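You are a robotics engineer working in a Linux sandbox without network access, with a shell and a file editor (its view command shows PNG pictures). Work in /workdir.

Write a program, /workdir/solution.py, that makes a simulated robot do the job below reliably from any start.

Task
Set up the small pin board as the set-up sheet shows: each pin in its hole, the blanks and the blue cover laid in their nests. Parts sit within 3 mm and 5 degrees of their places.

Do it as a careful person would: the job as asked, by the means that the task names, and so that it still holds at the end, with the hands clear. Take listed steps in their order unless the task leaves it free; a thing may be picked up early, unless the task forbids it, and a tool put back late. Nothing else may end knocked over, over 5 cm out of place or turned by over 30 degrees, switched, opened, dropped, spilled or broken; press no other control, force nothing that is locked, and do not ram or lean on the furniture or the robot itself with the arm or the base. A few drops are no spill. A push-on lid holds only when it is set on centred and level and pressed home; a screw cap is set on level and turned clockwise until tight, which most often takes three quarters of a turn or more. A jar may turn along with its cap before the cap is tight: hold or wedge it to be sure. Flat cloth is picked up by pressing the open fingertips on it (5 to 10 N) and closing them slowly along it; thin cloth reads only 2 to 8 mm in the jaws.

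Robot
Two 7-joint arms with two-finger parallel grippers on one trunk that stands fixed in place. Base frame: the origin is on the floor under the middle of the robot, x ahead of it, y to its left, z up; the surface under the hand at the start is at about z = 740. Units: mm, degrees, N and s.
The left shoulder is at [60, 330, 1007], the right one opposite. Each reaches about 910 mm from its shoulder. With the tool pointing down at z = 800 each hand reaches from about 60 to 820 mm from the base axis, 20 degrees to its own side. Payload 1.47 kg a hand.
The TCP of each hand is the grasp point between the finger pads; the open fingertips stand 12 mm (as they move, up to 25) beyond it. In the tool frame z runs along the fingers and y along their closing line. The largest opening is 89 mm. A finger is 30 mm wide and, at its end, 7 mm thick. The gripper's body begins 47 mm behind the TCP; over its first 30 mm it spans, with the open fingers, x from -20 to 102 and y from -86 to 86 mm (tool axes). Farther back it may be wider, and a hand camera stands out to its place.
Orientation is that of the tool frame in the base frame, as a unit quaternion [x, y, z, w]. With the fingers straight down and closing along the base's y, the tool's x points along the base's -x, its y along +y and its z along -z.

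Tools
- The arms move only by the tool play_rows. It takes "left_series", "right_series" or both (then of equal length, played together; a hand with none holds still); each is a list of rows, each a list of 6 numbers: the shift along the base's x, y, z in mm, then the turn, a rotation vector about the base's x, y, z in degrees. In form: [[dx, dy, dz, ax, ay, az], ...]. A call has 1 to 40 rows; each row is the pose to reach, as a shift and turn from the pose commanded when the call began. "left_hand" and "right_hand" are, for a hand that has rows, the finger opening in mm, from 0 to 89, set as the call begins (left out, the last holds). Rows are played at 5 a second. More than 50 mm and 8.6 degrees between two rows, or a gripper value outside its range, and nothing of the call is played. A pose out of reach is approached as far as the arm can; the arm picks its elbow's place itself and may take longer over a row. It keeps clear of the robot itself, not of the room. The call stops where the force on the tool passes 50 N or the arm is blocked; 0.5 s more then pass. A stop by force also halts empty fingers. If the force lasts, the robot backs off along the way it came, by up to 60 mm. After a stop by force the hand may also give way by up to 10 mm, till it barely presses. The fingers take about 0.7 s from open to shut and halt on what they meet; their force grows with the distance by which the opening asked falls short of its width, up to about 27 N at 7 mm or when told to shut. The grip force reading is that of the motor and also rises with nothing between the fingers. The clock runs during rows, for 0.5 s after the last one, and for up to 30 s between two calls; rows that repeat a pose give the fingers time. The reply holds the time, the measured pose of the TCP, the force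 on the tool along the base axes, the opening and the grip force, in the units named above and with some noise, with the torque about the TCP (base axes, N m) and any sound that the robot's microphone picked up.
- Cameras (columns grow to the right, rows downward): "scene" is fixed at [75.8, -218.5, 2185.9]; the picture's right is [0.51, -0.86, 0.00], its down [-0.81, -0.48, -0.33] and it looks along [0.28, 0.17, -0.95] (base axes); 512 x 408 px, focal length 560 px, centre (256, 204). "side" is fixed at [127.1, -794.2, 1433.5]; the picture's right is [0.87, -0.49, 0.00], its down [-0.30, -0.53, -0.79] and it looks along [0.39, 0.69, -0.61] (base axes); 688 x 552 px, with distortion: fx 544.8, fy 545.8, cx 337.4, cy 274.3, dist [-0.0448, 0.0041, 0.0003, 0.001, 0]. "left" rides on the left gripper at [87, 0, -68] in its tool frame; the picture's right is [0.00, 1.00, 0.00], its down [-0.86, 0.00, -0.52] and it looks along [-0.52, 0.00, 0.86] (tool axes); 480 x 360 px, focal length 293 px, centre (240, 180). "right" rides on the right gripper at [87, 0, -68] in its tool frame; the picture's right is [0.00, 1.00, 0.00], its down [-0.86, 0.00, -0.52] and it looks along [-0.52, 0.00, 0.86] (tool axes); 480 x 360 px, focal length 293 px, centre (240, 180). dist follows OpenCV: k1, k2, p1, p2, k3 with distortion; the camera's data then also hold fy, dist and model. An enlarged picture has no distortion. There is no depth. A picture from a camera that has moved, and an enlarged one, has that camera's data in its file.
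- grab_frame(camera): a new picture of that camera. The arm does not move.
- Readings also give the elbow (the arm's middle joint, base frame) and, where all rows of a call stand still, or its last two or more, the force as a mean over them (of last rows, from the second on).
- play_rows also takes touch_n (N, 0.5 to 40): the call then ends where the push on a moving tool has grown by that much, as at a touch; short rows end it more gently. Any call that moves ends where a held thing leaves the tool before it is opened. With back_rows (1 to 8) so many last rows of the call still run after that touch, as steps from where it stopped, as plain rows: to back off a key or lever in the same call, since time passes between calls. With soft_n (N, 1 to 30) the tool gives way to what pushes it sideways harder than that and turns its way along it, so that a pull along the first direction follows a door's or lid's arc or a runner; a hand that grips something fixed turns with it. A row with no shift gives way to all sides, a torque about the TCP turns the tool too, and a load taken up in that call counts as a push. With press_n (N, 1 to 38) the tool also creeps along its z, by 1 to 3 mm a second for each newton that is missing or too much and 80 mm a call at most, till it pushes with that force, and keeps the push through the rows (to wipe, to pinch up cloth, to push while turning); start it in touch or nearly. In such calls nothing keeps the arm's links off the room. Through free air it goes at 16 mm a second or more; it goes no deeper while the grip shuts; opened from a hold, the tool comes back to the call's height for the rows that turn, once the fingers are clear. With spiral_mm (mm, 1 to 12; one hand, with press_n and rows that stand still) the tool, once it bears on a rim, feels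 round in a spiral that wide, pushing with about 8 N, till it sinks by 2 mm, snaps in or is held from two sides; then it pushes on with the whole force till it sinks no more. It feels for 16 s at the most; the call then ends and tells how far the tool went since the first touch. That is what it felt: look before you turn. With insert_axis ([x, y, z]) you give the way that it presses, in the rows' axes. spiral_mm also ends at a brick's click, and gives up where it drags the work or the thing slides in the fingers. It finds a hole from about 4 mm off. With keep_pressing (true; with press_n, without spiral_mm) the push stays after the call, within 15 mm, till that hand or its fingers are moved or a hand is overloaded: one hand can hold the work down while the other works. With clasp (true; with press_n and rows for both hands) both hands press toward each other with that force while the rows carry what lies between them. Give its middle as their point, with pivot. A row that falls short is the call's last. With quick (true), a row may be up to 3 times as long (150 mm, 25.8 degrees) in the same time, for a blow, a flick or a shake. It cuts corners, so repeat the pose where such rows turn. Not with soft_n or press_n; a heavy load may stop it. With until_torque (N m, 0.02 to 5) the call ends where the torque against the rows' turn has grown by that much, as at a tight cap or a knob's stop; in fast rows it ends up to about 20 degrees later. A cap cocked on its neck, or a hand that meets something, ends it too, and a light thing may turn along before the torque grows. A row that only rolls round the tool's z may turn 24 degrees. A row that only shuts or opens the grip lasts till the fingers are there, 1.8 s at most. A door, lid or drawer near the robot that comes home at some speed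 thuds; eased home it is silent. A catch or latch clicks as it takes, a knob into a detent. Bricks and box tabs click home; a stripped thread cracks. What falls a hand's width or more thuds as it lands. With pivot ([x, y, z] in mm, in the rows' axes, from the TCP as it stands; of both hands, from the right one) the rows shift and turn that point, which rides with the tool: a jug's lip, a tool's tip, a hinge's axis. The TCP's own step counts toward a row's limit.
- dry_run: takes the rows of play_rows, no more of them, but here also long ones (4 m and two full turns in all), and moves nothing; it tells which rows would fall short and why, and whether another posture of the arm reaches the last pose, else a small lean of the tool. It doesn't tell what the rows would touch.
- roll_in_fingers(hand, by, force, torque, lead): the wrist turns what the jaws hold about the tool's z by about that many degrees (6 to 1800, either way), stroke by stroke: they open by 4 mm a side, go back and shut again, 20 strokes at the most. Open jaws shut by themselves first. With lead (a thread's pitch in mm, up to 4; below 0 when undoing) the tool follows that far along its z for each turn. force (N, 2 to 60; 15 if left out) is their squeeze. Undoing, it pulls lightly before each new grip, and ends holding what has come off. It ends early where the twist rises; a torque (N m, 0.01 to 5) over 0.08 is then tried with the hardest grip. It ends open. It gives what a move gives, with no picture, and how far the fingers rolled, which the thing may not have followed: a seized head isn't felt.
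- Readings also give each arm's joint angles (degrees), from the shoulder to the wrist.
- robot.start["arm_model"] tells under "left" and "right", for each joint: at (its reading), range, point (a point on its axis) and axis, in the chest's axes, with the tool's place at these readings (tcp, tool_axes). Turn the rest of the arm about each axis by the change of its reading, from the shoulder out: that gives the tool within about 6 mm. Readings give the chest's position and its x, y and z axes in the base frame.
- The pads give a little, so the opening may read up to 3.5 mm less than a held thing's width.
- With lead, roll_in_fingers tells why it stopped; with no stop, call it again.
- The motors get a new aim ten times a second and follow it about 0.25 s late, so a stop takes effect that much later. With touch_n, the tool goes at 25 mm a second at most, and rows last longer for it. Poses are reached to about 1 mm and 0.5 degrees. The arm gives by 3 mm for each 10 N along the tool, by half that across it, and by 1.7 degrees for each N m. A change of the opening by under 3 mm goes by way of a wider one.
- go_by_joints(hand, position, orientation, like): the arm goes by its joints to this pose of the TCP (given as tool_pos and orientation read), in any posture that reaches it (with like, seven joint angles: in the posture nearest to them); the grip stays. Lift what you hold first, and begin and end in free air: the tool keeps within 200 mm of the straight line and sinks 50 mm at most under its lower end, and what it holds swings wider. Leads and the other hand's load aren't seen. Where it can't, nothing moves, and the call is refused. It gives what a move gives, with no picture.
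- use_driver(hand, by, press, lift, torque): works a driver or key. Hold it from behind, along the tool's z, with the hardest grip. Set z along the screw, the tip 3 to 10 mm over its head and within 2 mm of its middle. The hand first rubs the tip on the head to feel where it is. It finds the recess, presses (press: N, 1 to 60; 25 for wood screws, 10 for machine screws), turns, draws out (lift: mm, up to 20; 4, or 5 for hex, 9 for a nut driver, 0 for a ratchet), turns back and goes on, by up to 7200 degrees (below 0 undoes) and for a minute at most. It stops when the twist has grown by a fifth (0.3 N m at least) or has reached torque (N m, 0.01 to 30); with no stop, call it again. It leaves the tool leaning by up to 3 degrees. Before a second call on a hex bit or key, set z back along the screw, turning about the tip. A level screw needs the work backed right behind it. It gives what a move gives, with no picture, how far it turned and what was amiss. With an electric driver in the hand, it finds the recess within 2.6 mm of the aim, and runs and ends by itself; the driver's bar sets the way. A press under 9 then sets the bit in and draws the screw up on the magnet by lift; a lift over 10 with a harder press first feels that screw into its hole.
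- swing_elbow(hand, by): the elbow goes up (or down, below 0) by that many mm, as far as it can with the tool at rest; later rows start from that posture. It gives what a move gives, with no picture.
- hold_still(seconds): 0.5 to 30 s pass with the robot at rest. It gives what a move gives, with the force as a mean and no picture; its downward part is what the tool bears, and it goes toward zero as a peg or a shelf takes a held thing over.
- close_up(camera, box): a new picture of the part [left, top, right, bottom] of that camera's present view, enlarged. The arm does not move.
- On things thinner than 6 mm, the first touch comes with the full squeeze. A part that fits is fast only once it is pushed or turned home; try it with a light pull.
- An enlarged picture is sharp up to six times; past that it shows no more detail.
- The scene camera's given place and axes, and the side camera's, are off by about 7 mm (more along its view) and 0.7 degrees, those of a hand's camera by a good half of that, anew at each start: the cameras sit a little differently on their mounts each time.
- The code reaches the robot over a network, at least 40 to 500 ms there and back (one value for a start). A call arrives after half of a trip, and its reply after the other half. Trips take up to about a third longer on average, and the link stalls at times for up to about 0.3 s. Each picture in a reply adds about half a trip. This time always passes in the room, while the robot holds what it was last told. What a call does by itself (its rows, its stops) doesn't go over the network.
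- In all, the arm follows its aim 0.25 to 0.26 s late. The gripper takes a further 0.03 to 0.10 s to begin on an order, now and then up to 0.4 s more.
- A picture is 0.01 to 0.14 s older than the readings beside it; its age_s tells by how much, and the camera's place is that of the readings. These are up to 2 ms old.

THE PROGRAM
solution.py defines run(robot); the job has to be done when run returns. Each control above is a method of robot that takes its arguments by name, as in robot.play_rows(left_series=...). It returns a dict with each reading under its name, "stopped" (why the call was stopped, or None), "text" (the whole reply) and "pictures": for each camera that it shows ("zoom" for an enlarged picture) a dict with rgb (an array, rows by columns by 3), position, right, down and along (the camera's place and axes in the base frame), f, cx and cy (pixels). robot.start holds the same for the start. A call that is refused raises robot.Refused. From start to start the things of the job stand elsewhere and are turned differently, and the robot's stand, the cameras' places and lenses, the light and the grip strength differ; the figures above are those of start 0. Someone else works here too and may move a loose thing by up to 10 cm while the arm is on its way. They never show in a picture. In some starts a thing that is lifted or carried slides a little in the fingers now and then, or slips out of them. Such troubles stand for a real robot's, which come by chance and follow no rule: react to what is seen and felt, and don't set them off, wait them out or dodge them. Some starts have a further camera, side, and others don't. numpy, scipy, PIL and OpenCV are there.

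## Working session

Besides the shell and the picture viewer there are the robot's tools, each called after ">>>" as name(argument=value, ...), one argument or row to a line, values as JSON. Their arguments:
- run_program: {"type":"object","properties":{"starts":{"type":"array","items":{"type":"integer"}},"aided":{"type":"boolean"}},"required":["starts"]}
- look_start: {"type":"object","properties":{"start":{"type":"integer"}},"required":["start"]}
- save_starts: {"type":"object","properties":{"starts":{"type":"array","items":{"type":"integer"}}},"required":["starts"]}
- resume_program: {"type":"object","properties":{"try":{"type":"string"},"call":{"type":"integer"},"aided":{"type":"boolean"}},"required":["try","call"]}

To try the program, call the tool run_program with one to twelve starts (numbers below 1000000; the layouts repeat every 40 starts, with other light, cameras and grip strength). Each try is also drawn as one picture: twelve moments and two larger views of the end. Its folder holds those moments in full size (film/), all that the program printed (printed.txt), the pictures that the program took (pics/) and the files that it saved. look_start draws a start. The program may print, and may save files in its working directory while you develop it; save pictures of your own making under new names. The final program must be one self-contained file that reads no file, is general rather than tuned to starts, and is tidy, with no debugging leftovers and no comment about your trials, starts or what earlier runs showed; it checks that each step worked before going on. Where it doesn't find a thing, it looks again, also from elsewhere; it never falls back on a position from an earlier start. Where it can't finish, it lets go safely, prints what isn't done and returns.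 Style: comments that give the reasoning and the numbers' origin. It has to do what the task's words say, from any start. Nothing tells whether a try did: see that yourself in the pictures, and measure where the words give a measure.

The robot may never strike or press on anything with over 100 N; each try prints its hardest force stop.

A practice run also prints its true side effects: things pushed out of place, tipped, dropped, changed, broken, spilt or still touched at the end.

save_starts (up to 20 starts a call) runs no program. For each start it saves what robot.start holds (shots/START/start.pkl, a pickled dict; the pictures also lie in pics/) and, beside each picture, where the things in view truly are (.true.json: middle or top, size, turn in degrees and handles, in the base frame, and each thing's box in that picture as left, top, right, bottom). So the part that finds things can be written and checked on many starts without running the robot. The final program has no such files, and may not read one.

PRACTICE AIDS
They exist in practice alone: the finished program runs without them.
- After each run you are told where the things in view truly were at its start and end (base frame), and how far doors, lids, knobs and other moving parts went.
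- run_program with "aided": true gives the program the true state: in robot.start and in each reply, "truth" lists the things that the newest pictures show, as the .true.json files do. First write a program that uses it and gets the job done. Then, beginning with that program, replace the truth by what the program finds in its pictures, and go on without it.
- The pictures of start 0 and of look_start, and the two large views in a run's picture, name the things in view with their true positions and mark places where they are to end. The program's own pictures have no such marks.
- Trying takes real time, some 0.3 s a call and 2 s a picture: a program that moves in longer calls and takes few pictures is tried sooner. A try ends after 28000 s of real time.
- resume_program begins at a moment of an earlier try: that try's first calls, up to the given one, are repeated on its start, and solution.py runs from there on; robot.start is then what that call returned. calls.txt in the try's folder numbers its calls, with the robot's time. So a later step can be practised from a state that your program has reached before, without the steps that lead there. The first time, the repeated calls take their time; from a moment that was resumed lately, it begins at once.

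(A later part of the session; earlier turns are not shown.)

View /workdir/runs/037_start276/film.png

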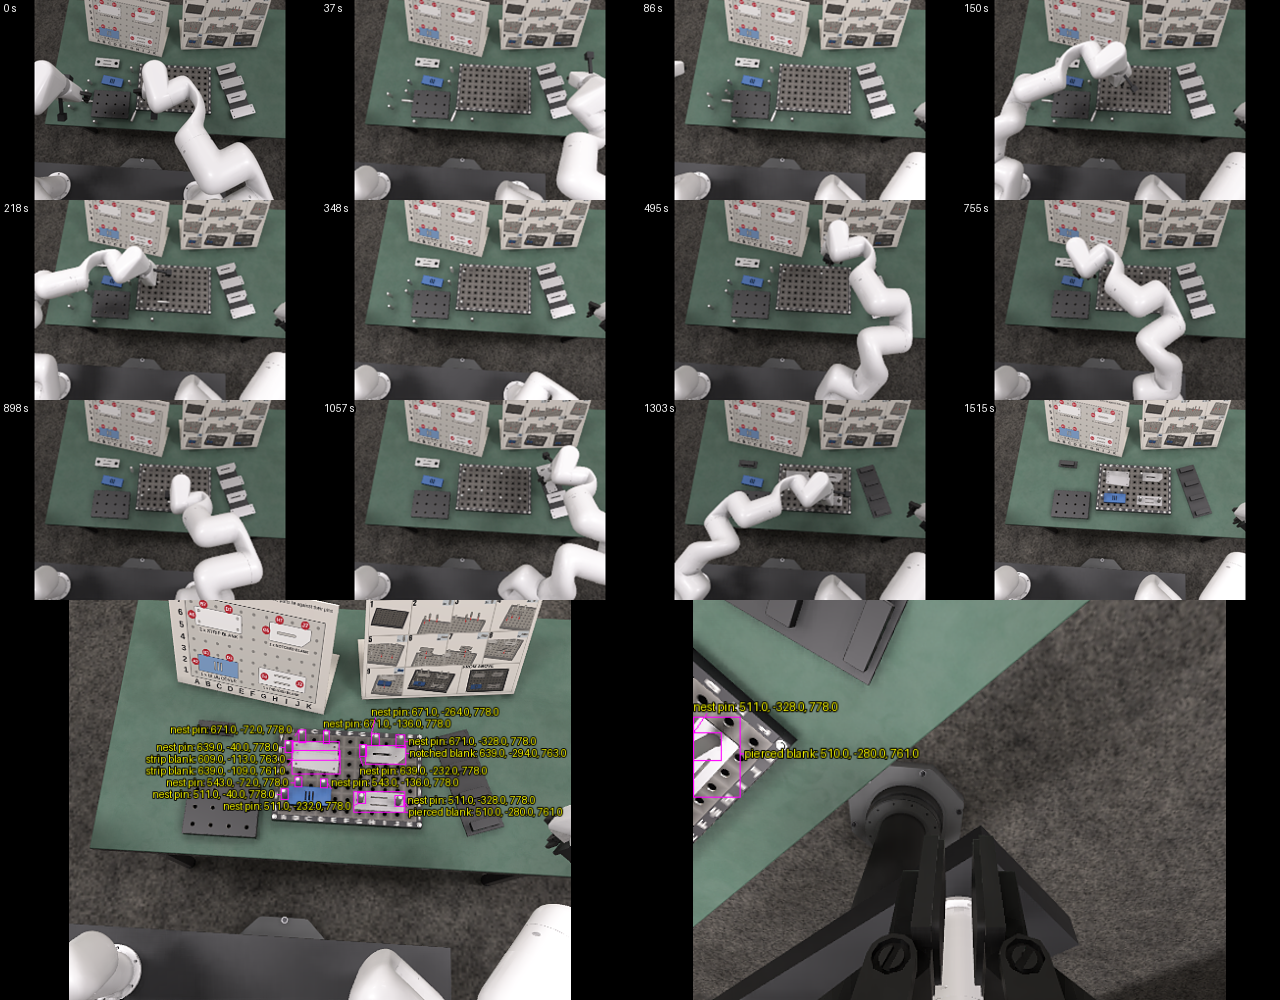

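View /workdir/runs/037_start287/film.png

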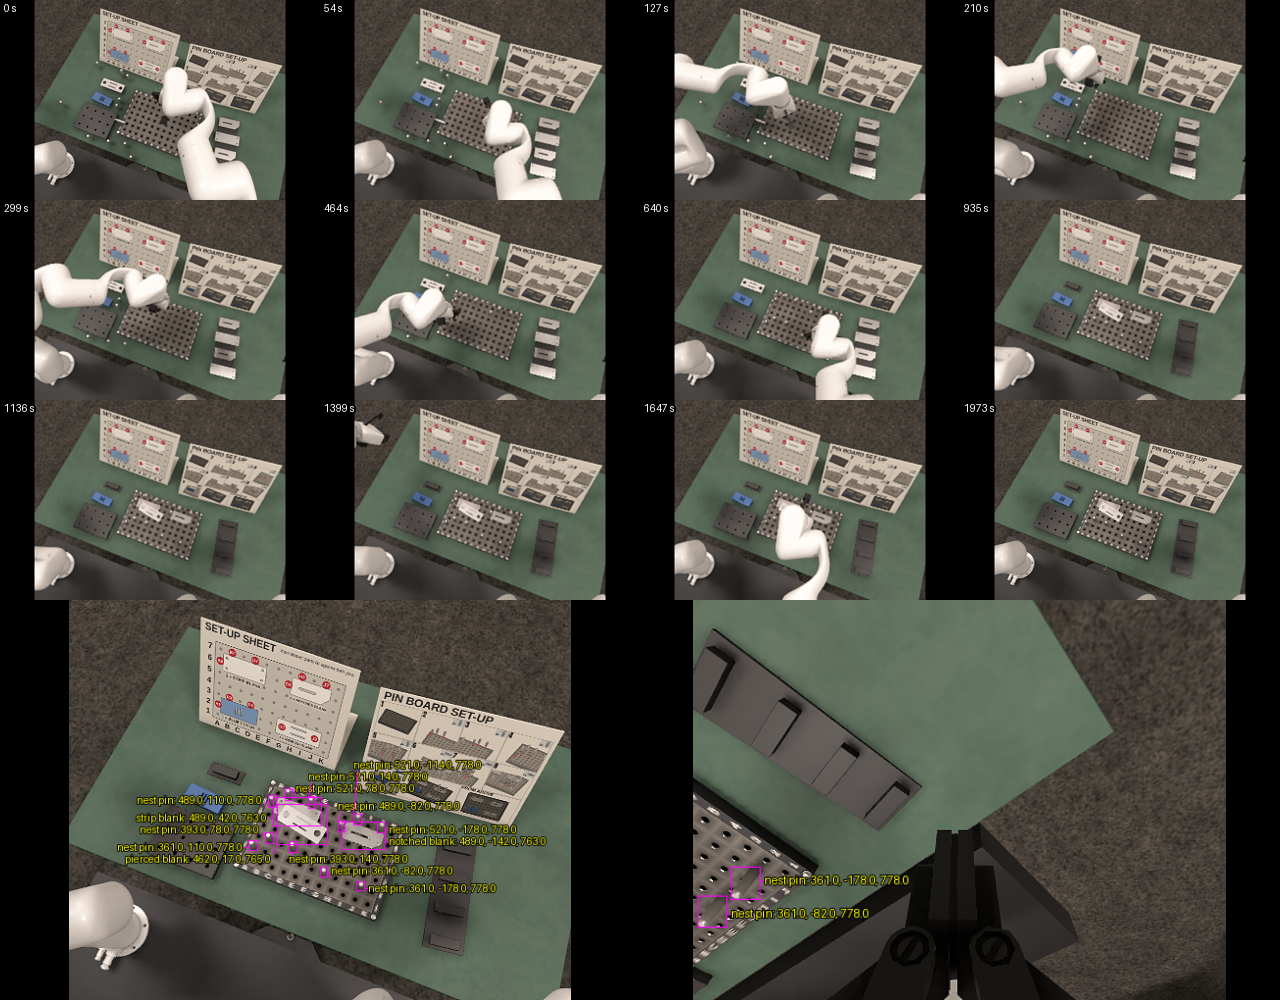

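```bash
cd /workdir && cat src/80_job.py
```

```text
# ---------------------------------------------------------------------------
# Doing the job
# ---------------------------------------------------------------------------

class Job:
    # Where each hand looks from, on its own side: x, y and the lean that points its camera down.
    # Nearly every spot of the table then shows in two pictures or more.
    STATIONS = [(550, y, 33) for y in (520, 370, 220, 70)] + [(360, y, 12) for y in (70, 220, 370, 520)]
    # Strips come before notched blanks, whose outline they nearly contain.
    STOCK = {PIERCED: 1, STRIP: 2, NOTCHED: 2, COVER: 1, PIN: 11}
    # The task allows 3 mm and 5 degrees; the rest is left for the error of measuring.
    OFF_MM, OFF_DEGREES = 2.2, 3.0
    MOST_STEPS, MOST_SETBACKS = 70, 16      # the job takes 17 steps and a few detours

    def __init__(self, robot):
        self.robot, readings = robot, dict(robot.start)
        self.arms = [Arm(robot, name, readings) for name in ("right", "left")]
        self.at_work = list(self.arms)      # the arms that are not parked
        self.board, self.places = None, []
        self.fixtures, self.things, self.errors = [], [], []

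    def besides(self, thing):
        return self.fixtures + [other for other in self.things if other is not thing]

    # Getting about ---------------------------------------------------------

    def work_with(self, arm):
        """One arm works at a time, while the other is parked."""
        for other in self.at_work[::-1]:
            if other is not arm:
                self.park(other)
        self.at_work = [arm] if arm else []

    def park(self, arm):
        if arm.can_follow([self.aloft(arm.pose), arm.parked]):
            self.travel(arm, arm.parked)
        else:       # a joint's limit bars the straight way; the way by joints may dip by 50 mm
            arm.move(self.aloft(arm.pose.shifted(-UP * 70)).shifted(UP * 70))
        arm.straighten()

    def aloft(self, pose, load=None):
        """The pose, raised till the hand and its load pass over everything."""
        points = hand_points(60)[::4]
        points = pose.out(np.r_[points, load.hull] if load else points)
        rise = max(SAFE_Z - points[:, 2].min(), 0)
        while clearance(points + UP * rise, self.besides(None)) < 15:
            rise += 10
        return pose.shifted(UP * rise)

    def travel(self, arm, *goals, opening=None):
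        """Go straight up, then over the goals.

        Loads go at about 70 mm/s. A pin that slips out at that speed has the energy to tip over the
        rim of its spigot and roll away, so upright pins go half as fast.
        """
        aloft, pace = partial(self.aloft, load=arm.load), 0.38 if arm.load else 1.0
        if arm.load and arm.load.shape is PIN and (arm.pose @ arm.load.pose).tilt < 8:
            pace /= 2
        if aloft(arm.pose).p[2] > arm.pose.p[2] + 5:
            arm.move(aloft(arm.pose), pace=0.4)
        waypoints = map(aloft, arm.path(list(map(aloft, goals)), pace=1.7))
        arm.move(*waypoints, pace=pace, opening=opening)

    def lane(self, arm, goal):
        """Waypoints for a load along rows 4 and 5, as far as they are in easy reach.

        These rows have no pins to fall on, and are far from the table's edge.
        """
        first, last = self.board.into([arm.pose.p, goal.p])
        # A pin goes straight if that is farther still from the edge, or if it is turned upright on the way.
        if arm.load.shape is PIN and (min(first[1], last[1]) > 0 or (arm.pose @ arm.load.pose).tilt > 8):
            return []
        ends = np.clip([first[0], last[0]], -BOARD.length / 2 - 40, BOARD.length / 2 + 40)
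        poses = [Pose(self.board.out([x, PITCH / 2, last[2]]), goal.R)
                 for x in np.linspace(*ends, int(np.ptp(ends) / 60))]
        return [pose for pose in poses if arm.strain(pose) < arm.strain(goal) + 1]

    def reaches(self, arm, *stops):
        """Ask the robot whether the arm can go down to each (pose, load) in turn."""
        self.work_with(arm)
        goals = [self.aloft(arm.pose)]
        for pose, load in stops:
            goals += [self.aloft(pose, load), pose, self.aloft(pose, stops[-1][1])]
        return arm.can_follow(goals)

    # Looking ---------------------------------------------------------------

    def tour(self, arm, variant):
        """Pictures of an arm's half of the table; each variant looks from other places."""
        self.work_with(arm)
        dx, dy, z, yaw = [(0, 0, 1025, 0), (-20, 50, 1050, 20), (20, -50, 1040, -20)][variant % 3]
        views = []
        for x, y, lean in self.STATIONS:
            station = Pose(np.array([x + dx, y * arm.side + dy, z]), pointing_down(yaw, lean))
            self.travel(arm, station, opening=0)        # shut, the fingers hide least
            views.append(arm.look())
        return views

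    def spot_board(self, arm, variant):
        self.work_with(arm)
        arm.mount = arm.given_mount
        for x, y in np.roll([(480, -80), (420, -170), (540, 0)], variant, axis=0):
            self.travel(arm, Pose(np.array([x, y, 1070.0]), pointing_down(0, 24)), opening=0)
            board = find_board(arm.look())
            if board:
                return board
        raise Failed("the board is not to be seen")

    def get_to_know_the_bench(self, variant):
        """Find the board, calibrate both cameras on it, and find everything else."""
        for arm in self.at_work:
            arm.unwind()
        self.work_with(None)
        views, board = [], self.spot_board(self.arms[0], variant)
        for arm in self.arms:
            views += self.tour(arm, variant)
            for yaw in np.array([45, -45, -135]) * arm.side:
                self.travel(arm, Pose(board.p + [-20, 70 * arm.side, 140], pointing_down(yaw, 5)))
                views.append(arm.look())
            board = calibrate(views, board)
            arm.cast = colour_cast([view for view in views if view.arm is arm], board)
        self.board, self.places = board, places_on(board)
        self.fixtures = [Thing(BOARD, board), *find_sheets(views, board)]
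        self.fixtures += search(views, BLOCK, 1, self.fixtures)
        self.take_stock(views)
        self.fixtures += [Thing(RIB, thing.pose.shifted(-UP * thing.shape.height)) for thing in self.things
                          if thing.shape in (STRIP, NOTCHED, PIERCED) and clearance(thing.hull, self.fixtures[:1]) > 1]

    def survey(self, variant):
        self.work_with(None)
        self.take_stock([view for arm in self.arms for view in self.tour(arm, variant)])

    def take_stock(self, views, within=3.0):
        """Keep the things that are still where they were, and search for the others."""
        def still_there(thing):
            covered = clearance(thing.pose.p[None] + UP, self.besides(thing)) < 0
            if covered or sum(view.shows(thing.hull).mean() for view in views) < 1.5:
                return True         # too little is seen of its place to say otherwise
            seen = Thing(thing.shape, fit(views, thing.shape, thing.pose, LEVEL))
            thing.merit = likeness(views, seen.shape, seen.pose)
            return (np.linalg.norm(seen.hull - thing.hull, axis=1).max() < within
                    and thing.merit > (DOUBTFUL if thing.shape is PIN else LIKELY))

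        def missing(shape):
            return self.STOCK[shape] - sum(thing.shape is shape for thing in self.things)

        gone = [thing for thing in self.things if not still_there(thing)]
        self.things = [thing for thing in self.things if thing not in gone]
        for shape in self.STOCK:
            self.things += search(views, shape, missing(shape), self.besides(None), self.errors)
        for thing in gone:      # a part that is nowhere else is under the one that has fallen on its place
            if missing(thing.shape) and any(lies_under(thing, other) for other in self.things):
                self.things.append(thing)

    def inspect(self, arm, thing, shift=np.zeros(3)):
        """Look at a thing from above it and bring its pose up to date. It may have gone as far as shift."""
        def look():
            view = arm.look(np.r_[thing.hull, thing.hull + shift])
            view.screens += [pin.hull for pin in self.besides(thing) if pin.shape is PIN and pin.pose.tilt < 8]
            return view

        shape, pose, views = thing.shape, thing.pose, [look()]
        guesses = [pose.shifted(part) for part in np.linspace(0, shift, int(np.linalg.norm(shift) / 5) + 1)]
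        if shape is PIN and pose.tilt > 30:     # from afar, a fallen pin's head is not always told from its spigot
            guesses.append(pin_pose(pose.p, -pose.axis))
        if rest(shape, pose):                   # at a known height, one picture tells where it is
            fits = [settle(views, shape, guess) for guess in guesses]
            if shape is not PIN and thing.merit > UNCOVERED:        # had it slid, a blank beneath would pass for it
                around = [pose @ Pose.flat(x, y, 0) for x, y in product(range(-20, 21, 10), (-10, 0, 10))]
                fits += [other for other in map(partial(settle, views, shape), around) if other.merit > UNCOVERED]
        else:
            sideways = arm.pose.R[:, 1] * np.sign(arm.pose.R[:, 1] @ (self.board.p - arm.pose.p))
            self.travel(arm, arm.pose.shifted(70 * sideways), opening=0)
            views.append(look())
            fits = [relocate(views, locate(views, shape, guess)) for guess in guesses]
        seen = max(fits, key=lambda fitted: fitted.merit)
        if seen.merit < (DOUBTFUL if shape is PIN else LIKELY):
            raise Failed(f"the {shape.name} is not where it was", thing)
        thing.pose, thing.merit = seen.pose, seen.merit

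    @staticmethod
    def measure_load(arm):
        """See how the load sits: it may have slid or turned between the pads, but not across them."""
        load = arm.load
        view = arm.look(arm.pose.out(load.hull))
        expected = view.tool @ load.pose
        slides = [(x, 0, 0) for x in (0, 4, -4, 8, -8)] + [(0, 0, z) for z in (-5, 5, 10, 15)]
        poses = [fit([view], load.shape, view.tool @ load.pose.shifted(slide), (6, 0.6, 6, 0.6, 3, 0.6), view.tool.R)
                 for slide in slides]
        # A slide along the line of sight hardly shows, so of like fits the nearer is taken.
        seen = max(poses, key=lambda pose: (likeness([view], load.shape, pose)
                                            - np.linalg.norm(pose.p - expected.p) / 100))
        load.merit = likeness([view], load.shape, seen)
        if load.merit < DOUBTFUL:
            raise Failed(f"the {load.shape.name} does not sit right in the fingers")
        load.pose = view.tool.inverse() @ seen

    # Handling --------------------------------------------------------------

    def pick_up(self, thing, way):
        """Look again and grip, unless the thing, seen from close by, needs another grasp."""
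        arm, in_hand = way.arm, way.pick.inverse() @ thing.pose
        self.travel(arm, way.pick.shifted(UP * 60), opening=80)
        self.inspect(arm, thing)
        pick = thing.pose @ in_hand.inverse()
        turned = np.linalg.norm(turn_of(pick.R @ way.pick.R.T))
        if turned > 30 or clearance(pick.out(hand_points(way.opening)), self.besides(thing)) < 0:
            return
        hover = 1.5 * lies_flush(thing, self.besides(thing))        # the last of the way is then felt
        self.travel(arm, pick, opening=way.opening)
        arm.align(self.aloft(pick), within=1.5)
        arm.lower(pick.shifted(UP * hover))
        arm.align(pick.shifted(UP * hover), within=0.9)
        if hover:
            arm.bear_evenly(hover + 4)
        arm.grip(thing, in_hand)

    def set_down(self, way):
        """Carry the load over its place, measure it, and let it down till it is borne."""
        arm, place, load = way.arm, way.place, way.arm.load
        depth = place.entry - way.goal.out(load.shape.hull)[:, 2].min()

        def home():
            return touch_down(way.goal @ load.pose.inverse(), place)

        def above_entry(gap):
            return (way.goal @ load.pose.inverse()).shifted(UP * (depth + gap) + place.leeway)

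        def is_home():
            # A pin on a hole's rim is 14 mm too high, a part on the pins more.
            return arm.pose.p[2] < home().p[2] + 5

        self.travel(arm, *self.lane(arm, above_entry(22)), above_entry(22))
        arm.lower(above_entry(22))
        self.measure_load(arm)
        if clearance(home().out(hand_points(load.shape.width)), self.besides(None)) < -0.5:
            raise Failed(f"the {load.shape.name} has slid too far to be set down")
        if np.any(place.leeway):
            # Come down clear of the pins, then go up to them, short of a hair.
            arm.align(above_entry(5), within=1.0)
            arm.lower(home().shifted(UP * 5 + place.leeway))
            self.measure_load(arm)
            arm.align(home().shifted(UP * 3 + 0.12 * place.leeway))
            if load.shape is COVER:     # its far end is out of the picture, so the pin there is felt for
                arm.press(1.5, 1.5, way=-place.pose.R[:, 0])
                arm.press(3, 3)
            else:                       # let go while pressed to a pin, a blank would spring back
                arm.align(home().shifted(0.12 * place.leeway))
        else:
            arm.align(above_entry(5))
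            arm.press(8 if load.shape is PIN and depth > 5 else 4, depth + 5)
            if not is_home():
                arm.press(10, 6, spiral_mm=4)
        if not is_home():
            raise Failed(f"the {place.name} did not go home")

    def transfer(self, thing, way):
        arm = way.arm
        self.pick_up(thing, way)
        if not arm.load:
            return
        taken_at = arm.pose
        self.things.remove(thing)
        try:
            self.set_down(way)
        except Failed:
            if arm.load:        # put it back rather than drop it
                self.travel(arm, taken_at)
                arm.lower(taken_at.shifted(UP * 12))
                arm.align(taken_at.shifted(UP * 12), within=0.9)
                arm.press(4, 14)
            # What slipped right over its place may well have landed in it.
            if arm.load or np.linalg.norm((arm.pose.p - way.put.p)[:2]) > 8:
                raise
        arm.set_fingers(letting_go(thing.shape))
        thing.pose, thing.moves = way.place.pose, thing.moves + 1
        self.things.append(thing)
        self.travel(arm, arm.pose.shifted(UP * 60))
        arm.set_fingers(80)
        self.inspect(arm, thing)
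        if thing.merit < LIKELY:
            raise Failed(f"the {way.place.name} does not look right", thing)

    def shove(self, thing, arm, touch, shift):
        self.travel(arm, touch.shifted(UP * 60), opening=80)
        before = thing.pose
        self.inspect(arm, thing)
        touch = thing.pose @ before.inverse() @ touch
        self.travel(arm, touch, opening=0)
        arm.lower(touch.shifted(UP * 8))
        arm.align(touch.shifted(UP * 8))
        arm.press(5, 8)
        arm.play(arm.path([arm.pose.shifted(shift)], pace=0.08), press_n=5, touch_n=12)
        self.travel(arm, arm.pose.shifted(UP * 60))
        arm.set_fingers(80)
        before = thing.pose
        self.inspect(arm, thing, shift)
        if (thing.pose.p - before.p) @ unit(shift) < max(0.2 * np.linalg.norm(shift), 1):
            thing.stuck += (unit(shift),)

    def let_go(self):
        """Open the fingers where they are, and lift them clear."""
        for arm in self.at_work:
            arm.set_fingers(min(arm.opening + 10, 89))
            arm.move(self.aloft(arm.pose), pace=0.3)

    # The course of the job -------------------------------------------------

    def sort_out(self):
        """The places that are still empty, and the things that are not in a place."""
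        def sits_in(thing, place):
            off = place.pose.inverse() @ thing.pose
            turned = 0 if thing.shape is PIN else abs(wrap(off.yaw, thing.shape.symmetry))
            return (thing.shape is place.shape and np.linalg.norm(off.p[:2]) < self.OFF_MM
                    and abs(off.p[2]) < 2.5 and max(turned, off.tilt) < self.OFF_DEGREES)

        empty, loose = [], list(self.things)
        for place in self.places:
            thing = next((thing for thing in loose if sits_in(thing, place)), None)
            if thing:
                loose.remove(thing)
            else:
                empty.append(place)
        return empty, loose

    def options(self, place, loose):
        """What can be done toward filling a place, best first, as (arm, stops on its way, action)."""
        def priority(thing):
            distance = np.linalg.norm(thing.pose.p - place.pose.p)
            if thing.shape is not PIN or distance < 45:
                return distance - 10000
            # Most pins lie on the left, so those that the right arm reaches are kept for the right
            # half of the board. Standing pins go first, to make room round fallen ones.
            right_half = np.sign(self.board.into(place.pose.p)[0])
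            return right_half * np.linalg.norm(thing.pose.p - self.arms[0].shoulder) + 1000 * (thing.pose.tilt > 8)

        def moving(thing, places, limit=np.inf):
            loose_others = [other for other in loose if other is not thing]
            places = [each for each in places if clearance(each.pose.out(each.shape.hull), loose_others) > 1]
            for way in transfers(thing, places, self.arms, self.besides(thing), limit)[:6]:
                load = Thing(thing.shape, way.pick.inverse() @ thing.pose)
                yield way.arm, [(way.pick, None), (way.put, load)], partial(self.transfer, thing, way)

        def sliding(thing, ways):
            for arm, touch, shift in ways[:4]:
                yield arm, [(touch, None)], partial(self.shove, thing, arm, touch, shift)

        def by_detour(pin, limit=np.inf):
            if pin.moves < (2 if limit == EASY else 5):     # more would be going round in circles
                for places in detours(pin, self.board, self.arms, self.besides(pin)):
                    yield from moving(pin, places, limit)

        wanted = sorted((thing for thing in loose if thing.shape is place.shape), key=priority)
        on_top = [other for other in loose if any(lies_under(thing, other) for thing in wanted)]
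        candidates = [thing for thing in wanted if not any(lies_under(thing, other) for other in on_top)]
        pins = [thing for thing in candidates if thing.shape is PIN]
        # A fallen pin needs much room. It goes as soon as it has that, as pins set later may hem it in.
        for pin in pins:
            if pin.pose.tilt > 8 and has_room(pin, self.besides(pin)):
                yield from moving(pin, [place], EASY)
                yield from by_detour(pin, EASY)
        for thing in candidates:
            if np.any(place.leeway):
                yield from sliding(thing, nudges(thing, place, self.arms, self.besides(thing)))
            yield from moving(thing, [place])
        for pin in pins:
            yield from by_detour(pin)
        for thing in on_top + candidates:
            if thing.shape is not PIN or thing.pose.tilt > 70:
                yield from sliding(thing, shoves(thing, self.arms, self.besides(thing)))

    def advance(self, place, loose):
        for arm, stops, action in self.options(place, loose):
            if self.reaches(arm, *stops):
                return action()
        raise Failed(f"no way found to place the {place.name}",
                     *(thing for thing in loose if thing.shape is place.shape))

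    def check_the_board(self):
        """Look the whole board over, as later steps may have disturbed earlier ones."""
        stations = [Pose(self.board.p + [x, y, 200], pointing_down(0, 24))
                    for x, y in ((-70, 100), (10, 100), (10, -50), (-70, -50))]
        # The arm at work does it, unless the other reaches these places much more easily.
        arm = min(self.arms, key=lambda arm: max(map(arm.strain, stations)) + 2 * (arm not in self.at_work))
        self.work_with(arm)
        views = []
        for station in stations:
            self.travel(arm, station, opening=0)
            views.append(arm.look())
        self.take_stock(views, within=1.8)      # two pixels from this height

    def run(self):
        setbacks, unsure = 0, True
        for _ in range(self.MOST_STEPS):
            try:
                if unsure:
                    self.let_go()
                    (self.survey if self.board else self.get_to_know_the_bench)(setbacks)
                    unsure = False
                empty, loose = self.sort_out()
                if empty:
                    self.advance(empty[0], loose)
                    continue
                self.check_the_board()
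                if not self.sort_out()[0]:
                    break
            except (Failed, self.robot.Refused) as setback:
                print(f"Looking again: {setback}")
                setbacks, unsure = setbacks + 1, True
                self.errors += getattr(setback, "mistaken", ())
                self.things = [thing for thing in self.things if thing not in self.errors]
                if setbacks > self.MOST_SETBACKS:
                    break
        try:
            self.let_go()
            self.work_with(None)
        except (Failed, self.robot.Refused) as setback:
            print(f"Could not park the arms: {setback}")
        undone = [place.name for place in self.sort_out()[0]] if self.board else ["everything; no board found"]
        print("Not done: " + ", ".join(undone) if undone else "The board is set up.")


def run(robot):
    Job(robot).run()
```

```bash
cd /workdir && cat src/70_plan.py
```

```text
# ---------------------------------------------------------------------------
# Planning: how to take a thing so that it can also be set down
# ---------------------------------------------------------------------------

@dataclass(eq=False)
class Place:
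    """Where a thing is to go."""
    name: str
    shape: object
    pose: Pose
    entry: float = BOARD_Z                   # below this height it is between pins or in a hole
    leeway: np.ndarray = (0.0, 0.0, 0.0)     # it comes down this far off the pins


def pin_place(board, hole):
    return Place(f"pin in {hole}", PIN, Pose.flat(*board.out(HOLES[hole])[:2], SEAT_Z - PIN.tip))


PIN_HOLES = "A6 B7 D7  G6 H7 J7  A2 B3 D3  G2 J2".split()


def places_on(board):
    """All that the set-up sheet asks for, in the order of the step card."""
    pin_tops = SEAT_Z + PIN_LENGTH

    def nest(shape, end_pin, side_pin, layer=0):
        # The part lies with its left end against one pin and its far side against two.
        middle = (HOLES[end_pin][0] + PIN_RADIUS + shape.length / 2,
                  HOLES[side_pin][1] - PIN_RADIUS - shape.width / 2, shape.height * (layer + 1))
        return Place(f"{'second ' * layer}{shape.name}", shape, board @ Pose.flat(*middle),
                     pin_tops, board.R @ [2.2, -3.5, 0.0])

    over_pins = board @ Pose.flat(*(HOLES["G2"] + HOLES["J2"]) / 2 + UP * PIERCED.height)
    return [*(pin_place(board, hole) for hole in PIN_HOLES),
            nest(STRIP, "A6", "B7"), nest(STRIP, "A6", "B7", layer=1),
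            nest(NOTCHED, "G6", "H7"), nest(NOTCHED, "G6", "H7", layer=1),
            Place(PIERCED.name, PIERCED, over_pins, pin_tops),
            nest(COVER, "A2", "B3")]


def lies_flush(thing, others):
    """Whether this is a blank with no room under its edges."""
    edges = thing.pose.out([[0, y * thing.shape.width / 2, -9] for y in (1.2, -1.2)])
    return thing.shape not in (PIN, COVER) and clearance(edges, others) < 0


def lies_under(thing, other):
    """Whether a part has another lying across it. Of the two, the lower one shows less well."""
    return (thing.shape in PARTS and other.shape in PARTS and thing.merit < min(other.merit, UNCOVERED)
            and np.mean(other.distance(thing.hull) < 2.5) > 0.1)


def pinch(point, axes, depth, width):
    """The tool pose whose pads close on point, with their lowest corner depth below it."""
    sine, cosine = -axes[2, 0], -axes[2, 2]
    # A tilted pad dips in with one corner; point is to be in the middle of what it covers.
    x = np.sign(sine) * max(PAD_HALF_WIDTH - max(depth, 2) / 2 / max(abs(sine), 1e-6), 0)
    z = tip_reach(width) - (depth - (PAD_HALF_WIDTH - abs(x)) * abs(sine)) / cosine
    return Pose(point - axes @ [x, 0, z], axes)


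def grasps(thing, others):
    """The tool poses that take a thing, as (cost, key, pose). Grasps with one key hold it alike."""
    shape, pose = thing.shape, thing.pose
    if shape is not PIN:
        # On a rib a blank can be gripped 7 mm deep. On a flat surface only the pads' corners get down
        # to it, as the fingertips stand out beyond the pads; and corners hold it only near its middle.
        if lies_flush(thing, others):
            depth, leans, offsets = -0.5, (15, -15, 30, -30), (0, 5, -5)
        else:
            depth, leans, offsets = 7.0, (0, 15, -15, 30, -30), (0, 25, -25, 42, -42)
        for spin, lean, x in product((0, 180), leans, offsets):
            middle = pose.out([x, 0, -shape.height / 2])
            yield (abs(lean) / 12 + abs(x) / 10, (spin, lean, x),
                   pinch(middle, pose.R @ pointing_down(spin, lean), depth, shape.width))
        return
    for spin, lean in product(range(0, 360, 15 if pose.tilt < 8 else 180), range(-105, 106, 15)):
        axes = pose.R @ pointing_down(spin, lean)
        if axes[2, 2] > -0.48:          # over 61 degrees from straight down
            continue
        if pose.tilt < 70 and abs(lean) <= 45:      # by the head, with the pads over its top 25 mm
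            yield (lean / 22) ** 2, (lean,), Pose(pose.out(UP * (PIN.top - 15)) - 15 * axes[:, 2], axes)
        if pose.tilt > 45:                          # across the body, 1.5 mm clear of what it lies on
            for z in (15, 21, 5, -7):
                yield abs(z - 15) / 15, (lean, z), pinch(pose.out(UP * z), axes, PIN_RADIUS - 1.5, PIN.width)


def crowding(points, things):
    """0 with 12 mm to spare, up to 4 for each thing that is nearer, infinite under 1 mm."""
    middle = points.mean(axis=0)
    radius = np.linalg.norm(points - middle, axis=1).max() + 12
    gaps = np.array([thing.distance(points).min() for thing in things if thing.distance(middle) < radius])
    if (gaps < 1).any() or points[:, 2].min() < TABLE_Z + 1:
        return np.inf
    return 4 * np.sum(ramp(gaps, 12, 0) ** 2)


def openings(shape):
    """Finger openings to go down with, as (cost, opening): less room needs a better aim."""
    return [(cost, shape.width + 2 * room) for cost, room in ((0, 9), (0.6, 5.5), (2, 3))]


def has_room(thing, others):
    """Whether the hand can take a thing without coming very near another."""
    hand = hand_points(thing.shape.width + 11)
    return any(crowding(pick.out(hand), others) < 4 for _, _, pick in grasps(thing, others))


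def letting_go(shape):
    return shape.width + 10


def touch_down(tool, place):
    """The tool's pose when letting go. Fingers that reach below a blank stop 1.5 mm short of what
    it is to lie on: resting on another blank, they would drag that along as they open."""
    pad = tool.out(corners(finger_boxes(place.shape.width)[0]))
    floor = max(place.pose.out(place.shape.hull)[:, 2].min(), BOARD_Z)
    return tool.shifted(UP * max(floor + 1.5 - pad[:, 2].min(), 0))


# Costs add up strain, crowding and slant. Standing up a pin that lies in the open costs about 6.
EASY = 10.0


@dataclass(eq=False)
class Transfer:
    cost: float
    arm: Arm
    opening: float
    pick: Pose
    put: Pose
    place: Place
    goal: Pose      # the place's pose, or one that looks the same


def transfers(thing, places, arms, others, limit=np.inf):
    """The ways to bring a thing to one of the places at a cost under the limit, best first."""
    shape = thing.shape
    spins = [Pose.flat(0, 0, 0, spin) for spin in range(0, 360, 15 if shape is PIN else shape.symmetry)]
    # At its place, the hand does come down on the board, and beside the first blank of a stack.
    beside = [other for other in others if shape is PIN or other.shape is not BOARD]

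    def best(options, further_cost, most):
        """The cheapest of (cost, ...) options; the slow further cost is worked out only where it matters."""
        choice = (most,)
        for cost, *option in sorted(options, key=lambda option: option[0]):
            if cost >= choice[0]:
                break
            choice = min(choice, (cost + further_cost(*option), *option), key=lambda option: option[0])
        return choice

    def turning(a, b):
        return np.linalg.norm(turn_of(a.R @ b.R.T)) / 400

    def room_to_pick(pick, opening):
        return crowding(pick.out(hand_points(opening)), others)

    def room_to_put(put, place, goal):
        if abs(put.R[2, 1]) > 0.2 or put.axis[2] > -0.48:
            return np.inf
        return crowding(put.out(hand_points(letting_go(shape))), beside)

    alike = {}
    for cost, key, pick in grasps(thing, others):
        alike.setdefault(key, []).append((cost, pick))
    ways = []
    for arm, picks in product(arms, alike.values()):
        pick_cost, *taking = best([(cost + arm.strain(pick) + turning(arm.pose, pick) + narrow, pick, opening)
                                   for cost, pick in picks for narrow, opening in openings(shape)],
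                                  room_to_pick, limit)
        if not taking:
            continue
        pick, opening = taking
        puts = []
        for place, spin in product(places, spins):
            goal = place.pose @ spin
            put = touch_down(goal @ thing.pose.inverse() @ pick, place)
            puts.append((arm.strain(put) + turning(pick, put) + 3 * (1 + put.axis[2]), put, place, goal))
        put_cost, *putting = best(puts, room_to_put, limit - pick_cost)
        if putting:
            ways.append(Transfer(pick_cost + put_cost, arm, opening, pick, *putting))
    return sorted(ways, key=lambda way: way.cost)


def roomy_holes(board, arms, others):
    """The board's spare holes, those first that both arms reach and that have room round them."""
    loose = [other for other in others if other.shape not in (BOARD, BLOCK)]

    def awkwardness(hole):
        spot = board.out(HOLES[hole] + UP * 5)
        strains = [arm.strain(Pose(spot + UP * 45, pointing_down(bearing(spot - arm.shoulder)))) for arm in arms]
        return np.minimum(strains, 6).sum() + 20 * ramp(min(other.distance(spot) for other in loose), 80, 0) ** 2

    return sorted((hole for hole in HOLES if hole not in PIN_HOLES), key=awkwardness)


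def detours(pin, board, arms, others):
    """Groups of places from which a pin can go on to its hole, if one grasp cannot get it there.

    A spare hole passes it to the other arm. A lying pin that the hand cannot take at a slant,
    as it must to stand it up, is first laid on the open board.
    """
    holes = roomy_holes(board, arms, others)
    spares = [pin_place(board, hole) for hole in holes[:6:2]]
    yield spares
    if pin.pose.tilt > 8:
        for hole, yaw in product(holes[:6:2], (90, 270, 180, 0)):
            laid = Thing(PIN, pin_pose(board.out(HOLES[hole] * 0.84 + UP * PIN_RADIUS), heading(yaw)))
            if transfers(laid, spares[:1], arms, others, EASY - 2):
                yield [Place("pin laid on the board", PIN, laid.pose)]


def overlaps(thing, shift, others):
    """How deep a sliding thing runs into each of the others, at seven points of its way."""
    # Raised by half a blank's thickness, the hull is clear of the ground and meets other blanks.
    hull = thing.hull + UP
    return np.array([[max(-other.distance(hull + part).min(), 0) for other in others]
                     for part in np.linspace(0, shift, 7)])


def strokes(thing, drafts, arms, others):
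    """Strokes of the shut fingers on top of a thing, as (arm, tool pose at the first touch, shift), best first.

    drafts are (cost, point to touch, shift, bearing of the fingers' width).
    """
    ways = []
    for (cost, point, shift, yaw), arm, spin in product(drafts, arms, (0, 180)):
        touch = Pose(point + UP * tip_reach(0), pointing_down(yaw + spin))
        cost += arm.strain(touch) + 3 * sum(unit(shift) @ way > 0.9 for way in thing.stuck)
        if cost == np.inf:
            continue
        # Pressed where it overhangs the board, a part would tip.
        ground = np.r_[point[:2], min(thing.hull[:, 2].min(), BOARD_Z) - 9] + np.linspace(0, shift, 7)
        if thing.pose.tilt > 0.1 or all(clearance(spot[None], others) < -8 for spot in ground):
            ways.append((cost + crowding(touch.out(hand_points(0)) + 2 * UP, others) / 4, arm, touch, shift))
    return [way[1:] for way in sorted(ways, key=lambda way: way[0]) if way[0] < np.inf]


def shoves(thing, arms, others):
    """Strokes that bring a thing into the open, where it lies too near another to be gripped."""
    shape, pose = thing.shape, thing.pose
    lengthwise = pose.R @ shape.long_axis
    top = pose.p + UP * (PIN_RADIUS if shape is PIN else 0)
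    freed = thing if shape is PIN else Thing(shape, Pose.flat(*pose.p, pose.yaw))
    _, _, grasp = min(grasps(freed, others), key=lambda grasp: grasp[0] + 100 * grasp[2].axis[2])
    hand = grasp.out(hand_points(shape.width + 7))
    slack = 2.0 if pose.tilt > 0.1 else 0.7         # how well the pose is known
    drafts = []
    for angle, distance in product(range(0, 360, 90 if shape is PIN else 45), (6, 10, 15, 22, 32, 45, 65, 90)):
        way = heading(bearing(lengthwise) + angle)
        depths = overlaps(thing, way * distance, others)
        if max((depths - depths[0]).max(), depths[-1].max()) > slack:
            continue
        cost = crowding(hand + way * distance, others) + distance / 8
        if shape is PIN and angle % 180:
            # A pin rolls half as far as the fingers go, and only as long as it stays under their tips.
            drafts += [(cost - lead / 3, top - way * lead, 2 * way * min(distance, lead + 13), bearing(way))
                       for lead in (12, 6, 0, -3, -6, -9)]
        else:       # drawn by its front end, a part keeps its course best
            drafts += [(cost, top + lead * (way @ lengthwise) * lengthwise, way * distance, bearing(way))
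                       for lead in ((0,) if shape is PIN or angle % 180 else (35, 0))]
    return strokes(thing, drafts, arms, others)


def nudges(part, place, arms, others):
    """Strokes that slide a part home from close by, where the pins leave no room to grip it.

    They go a little too far, so that the pins turn the part square.
    """
    shift = (place.pose.p - part.pose.p) * [1, 1, 0]
    depths = overlaps(Thing(part.shape, Pose(part.pose.p, place.pose.R)), shift + 0.4 * place.leeway, others)
    askew = max(abs(wrap(part.pose.yaw - place.pose.yaw, part.shape.symmetry)), 2 * part.pose.tilt)
    if np.linalg.norm(shift) > 60 or askew > 12 or (depths - depths[0]).max() > 0.7 or len(part.stuck) > 1:
        return []
    return strokes(part, [(0, part.pose.p, shift - 0.4 * place.leeway, place.pose.yaw + 90)], arms, others)
```

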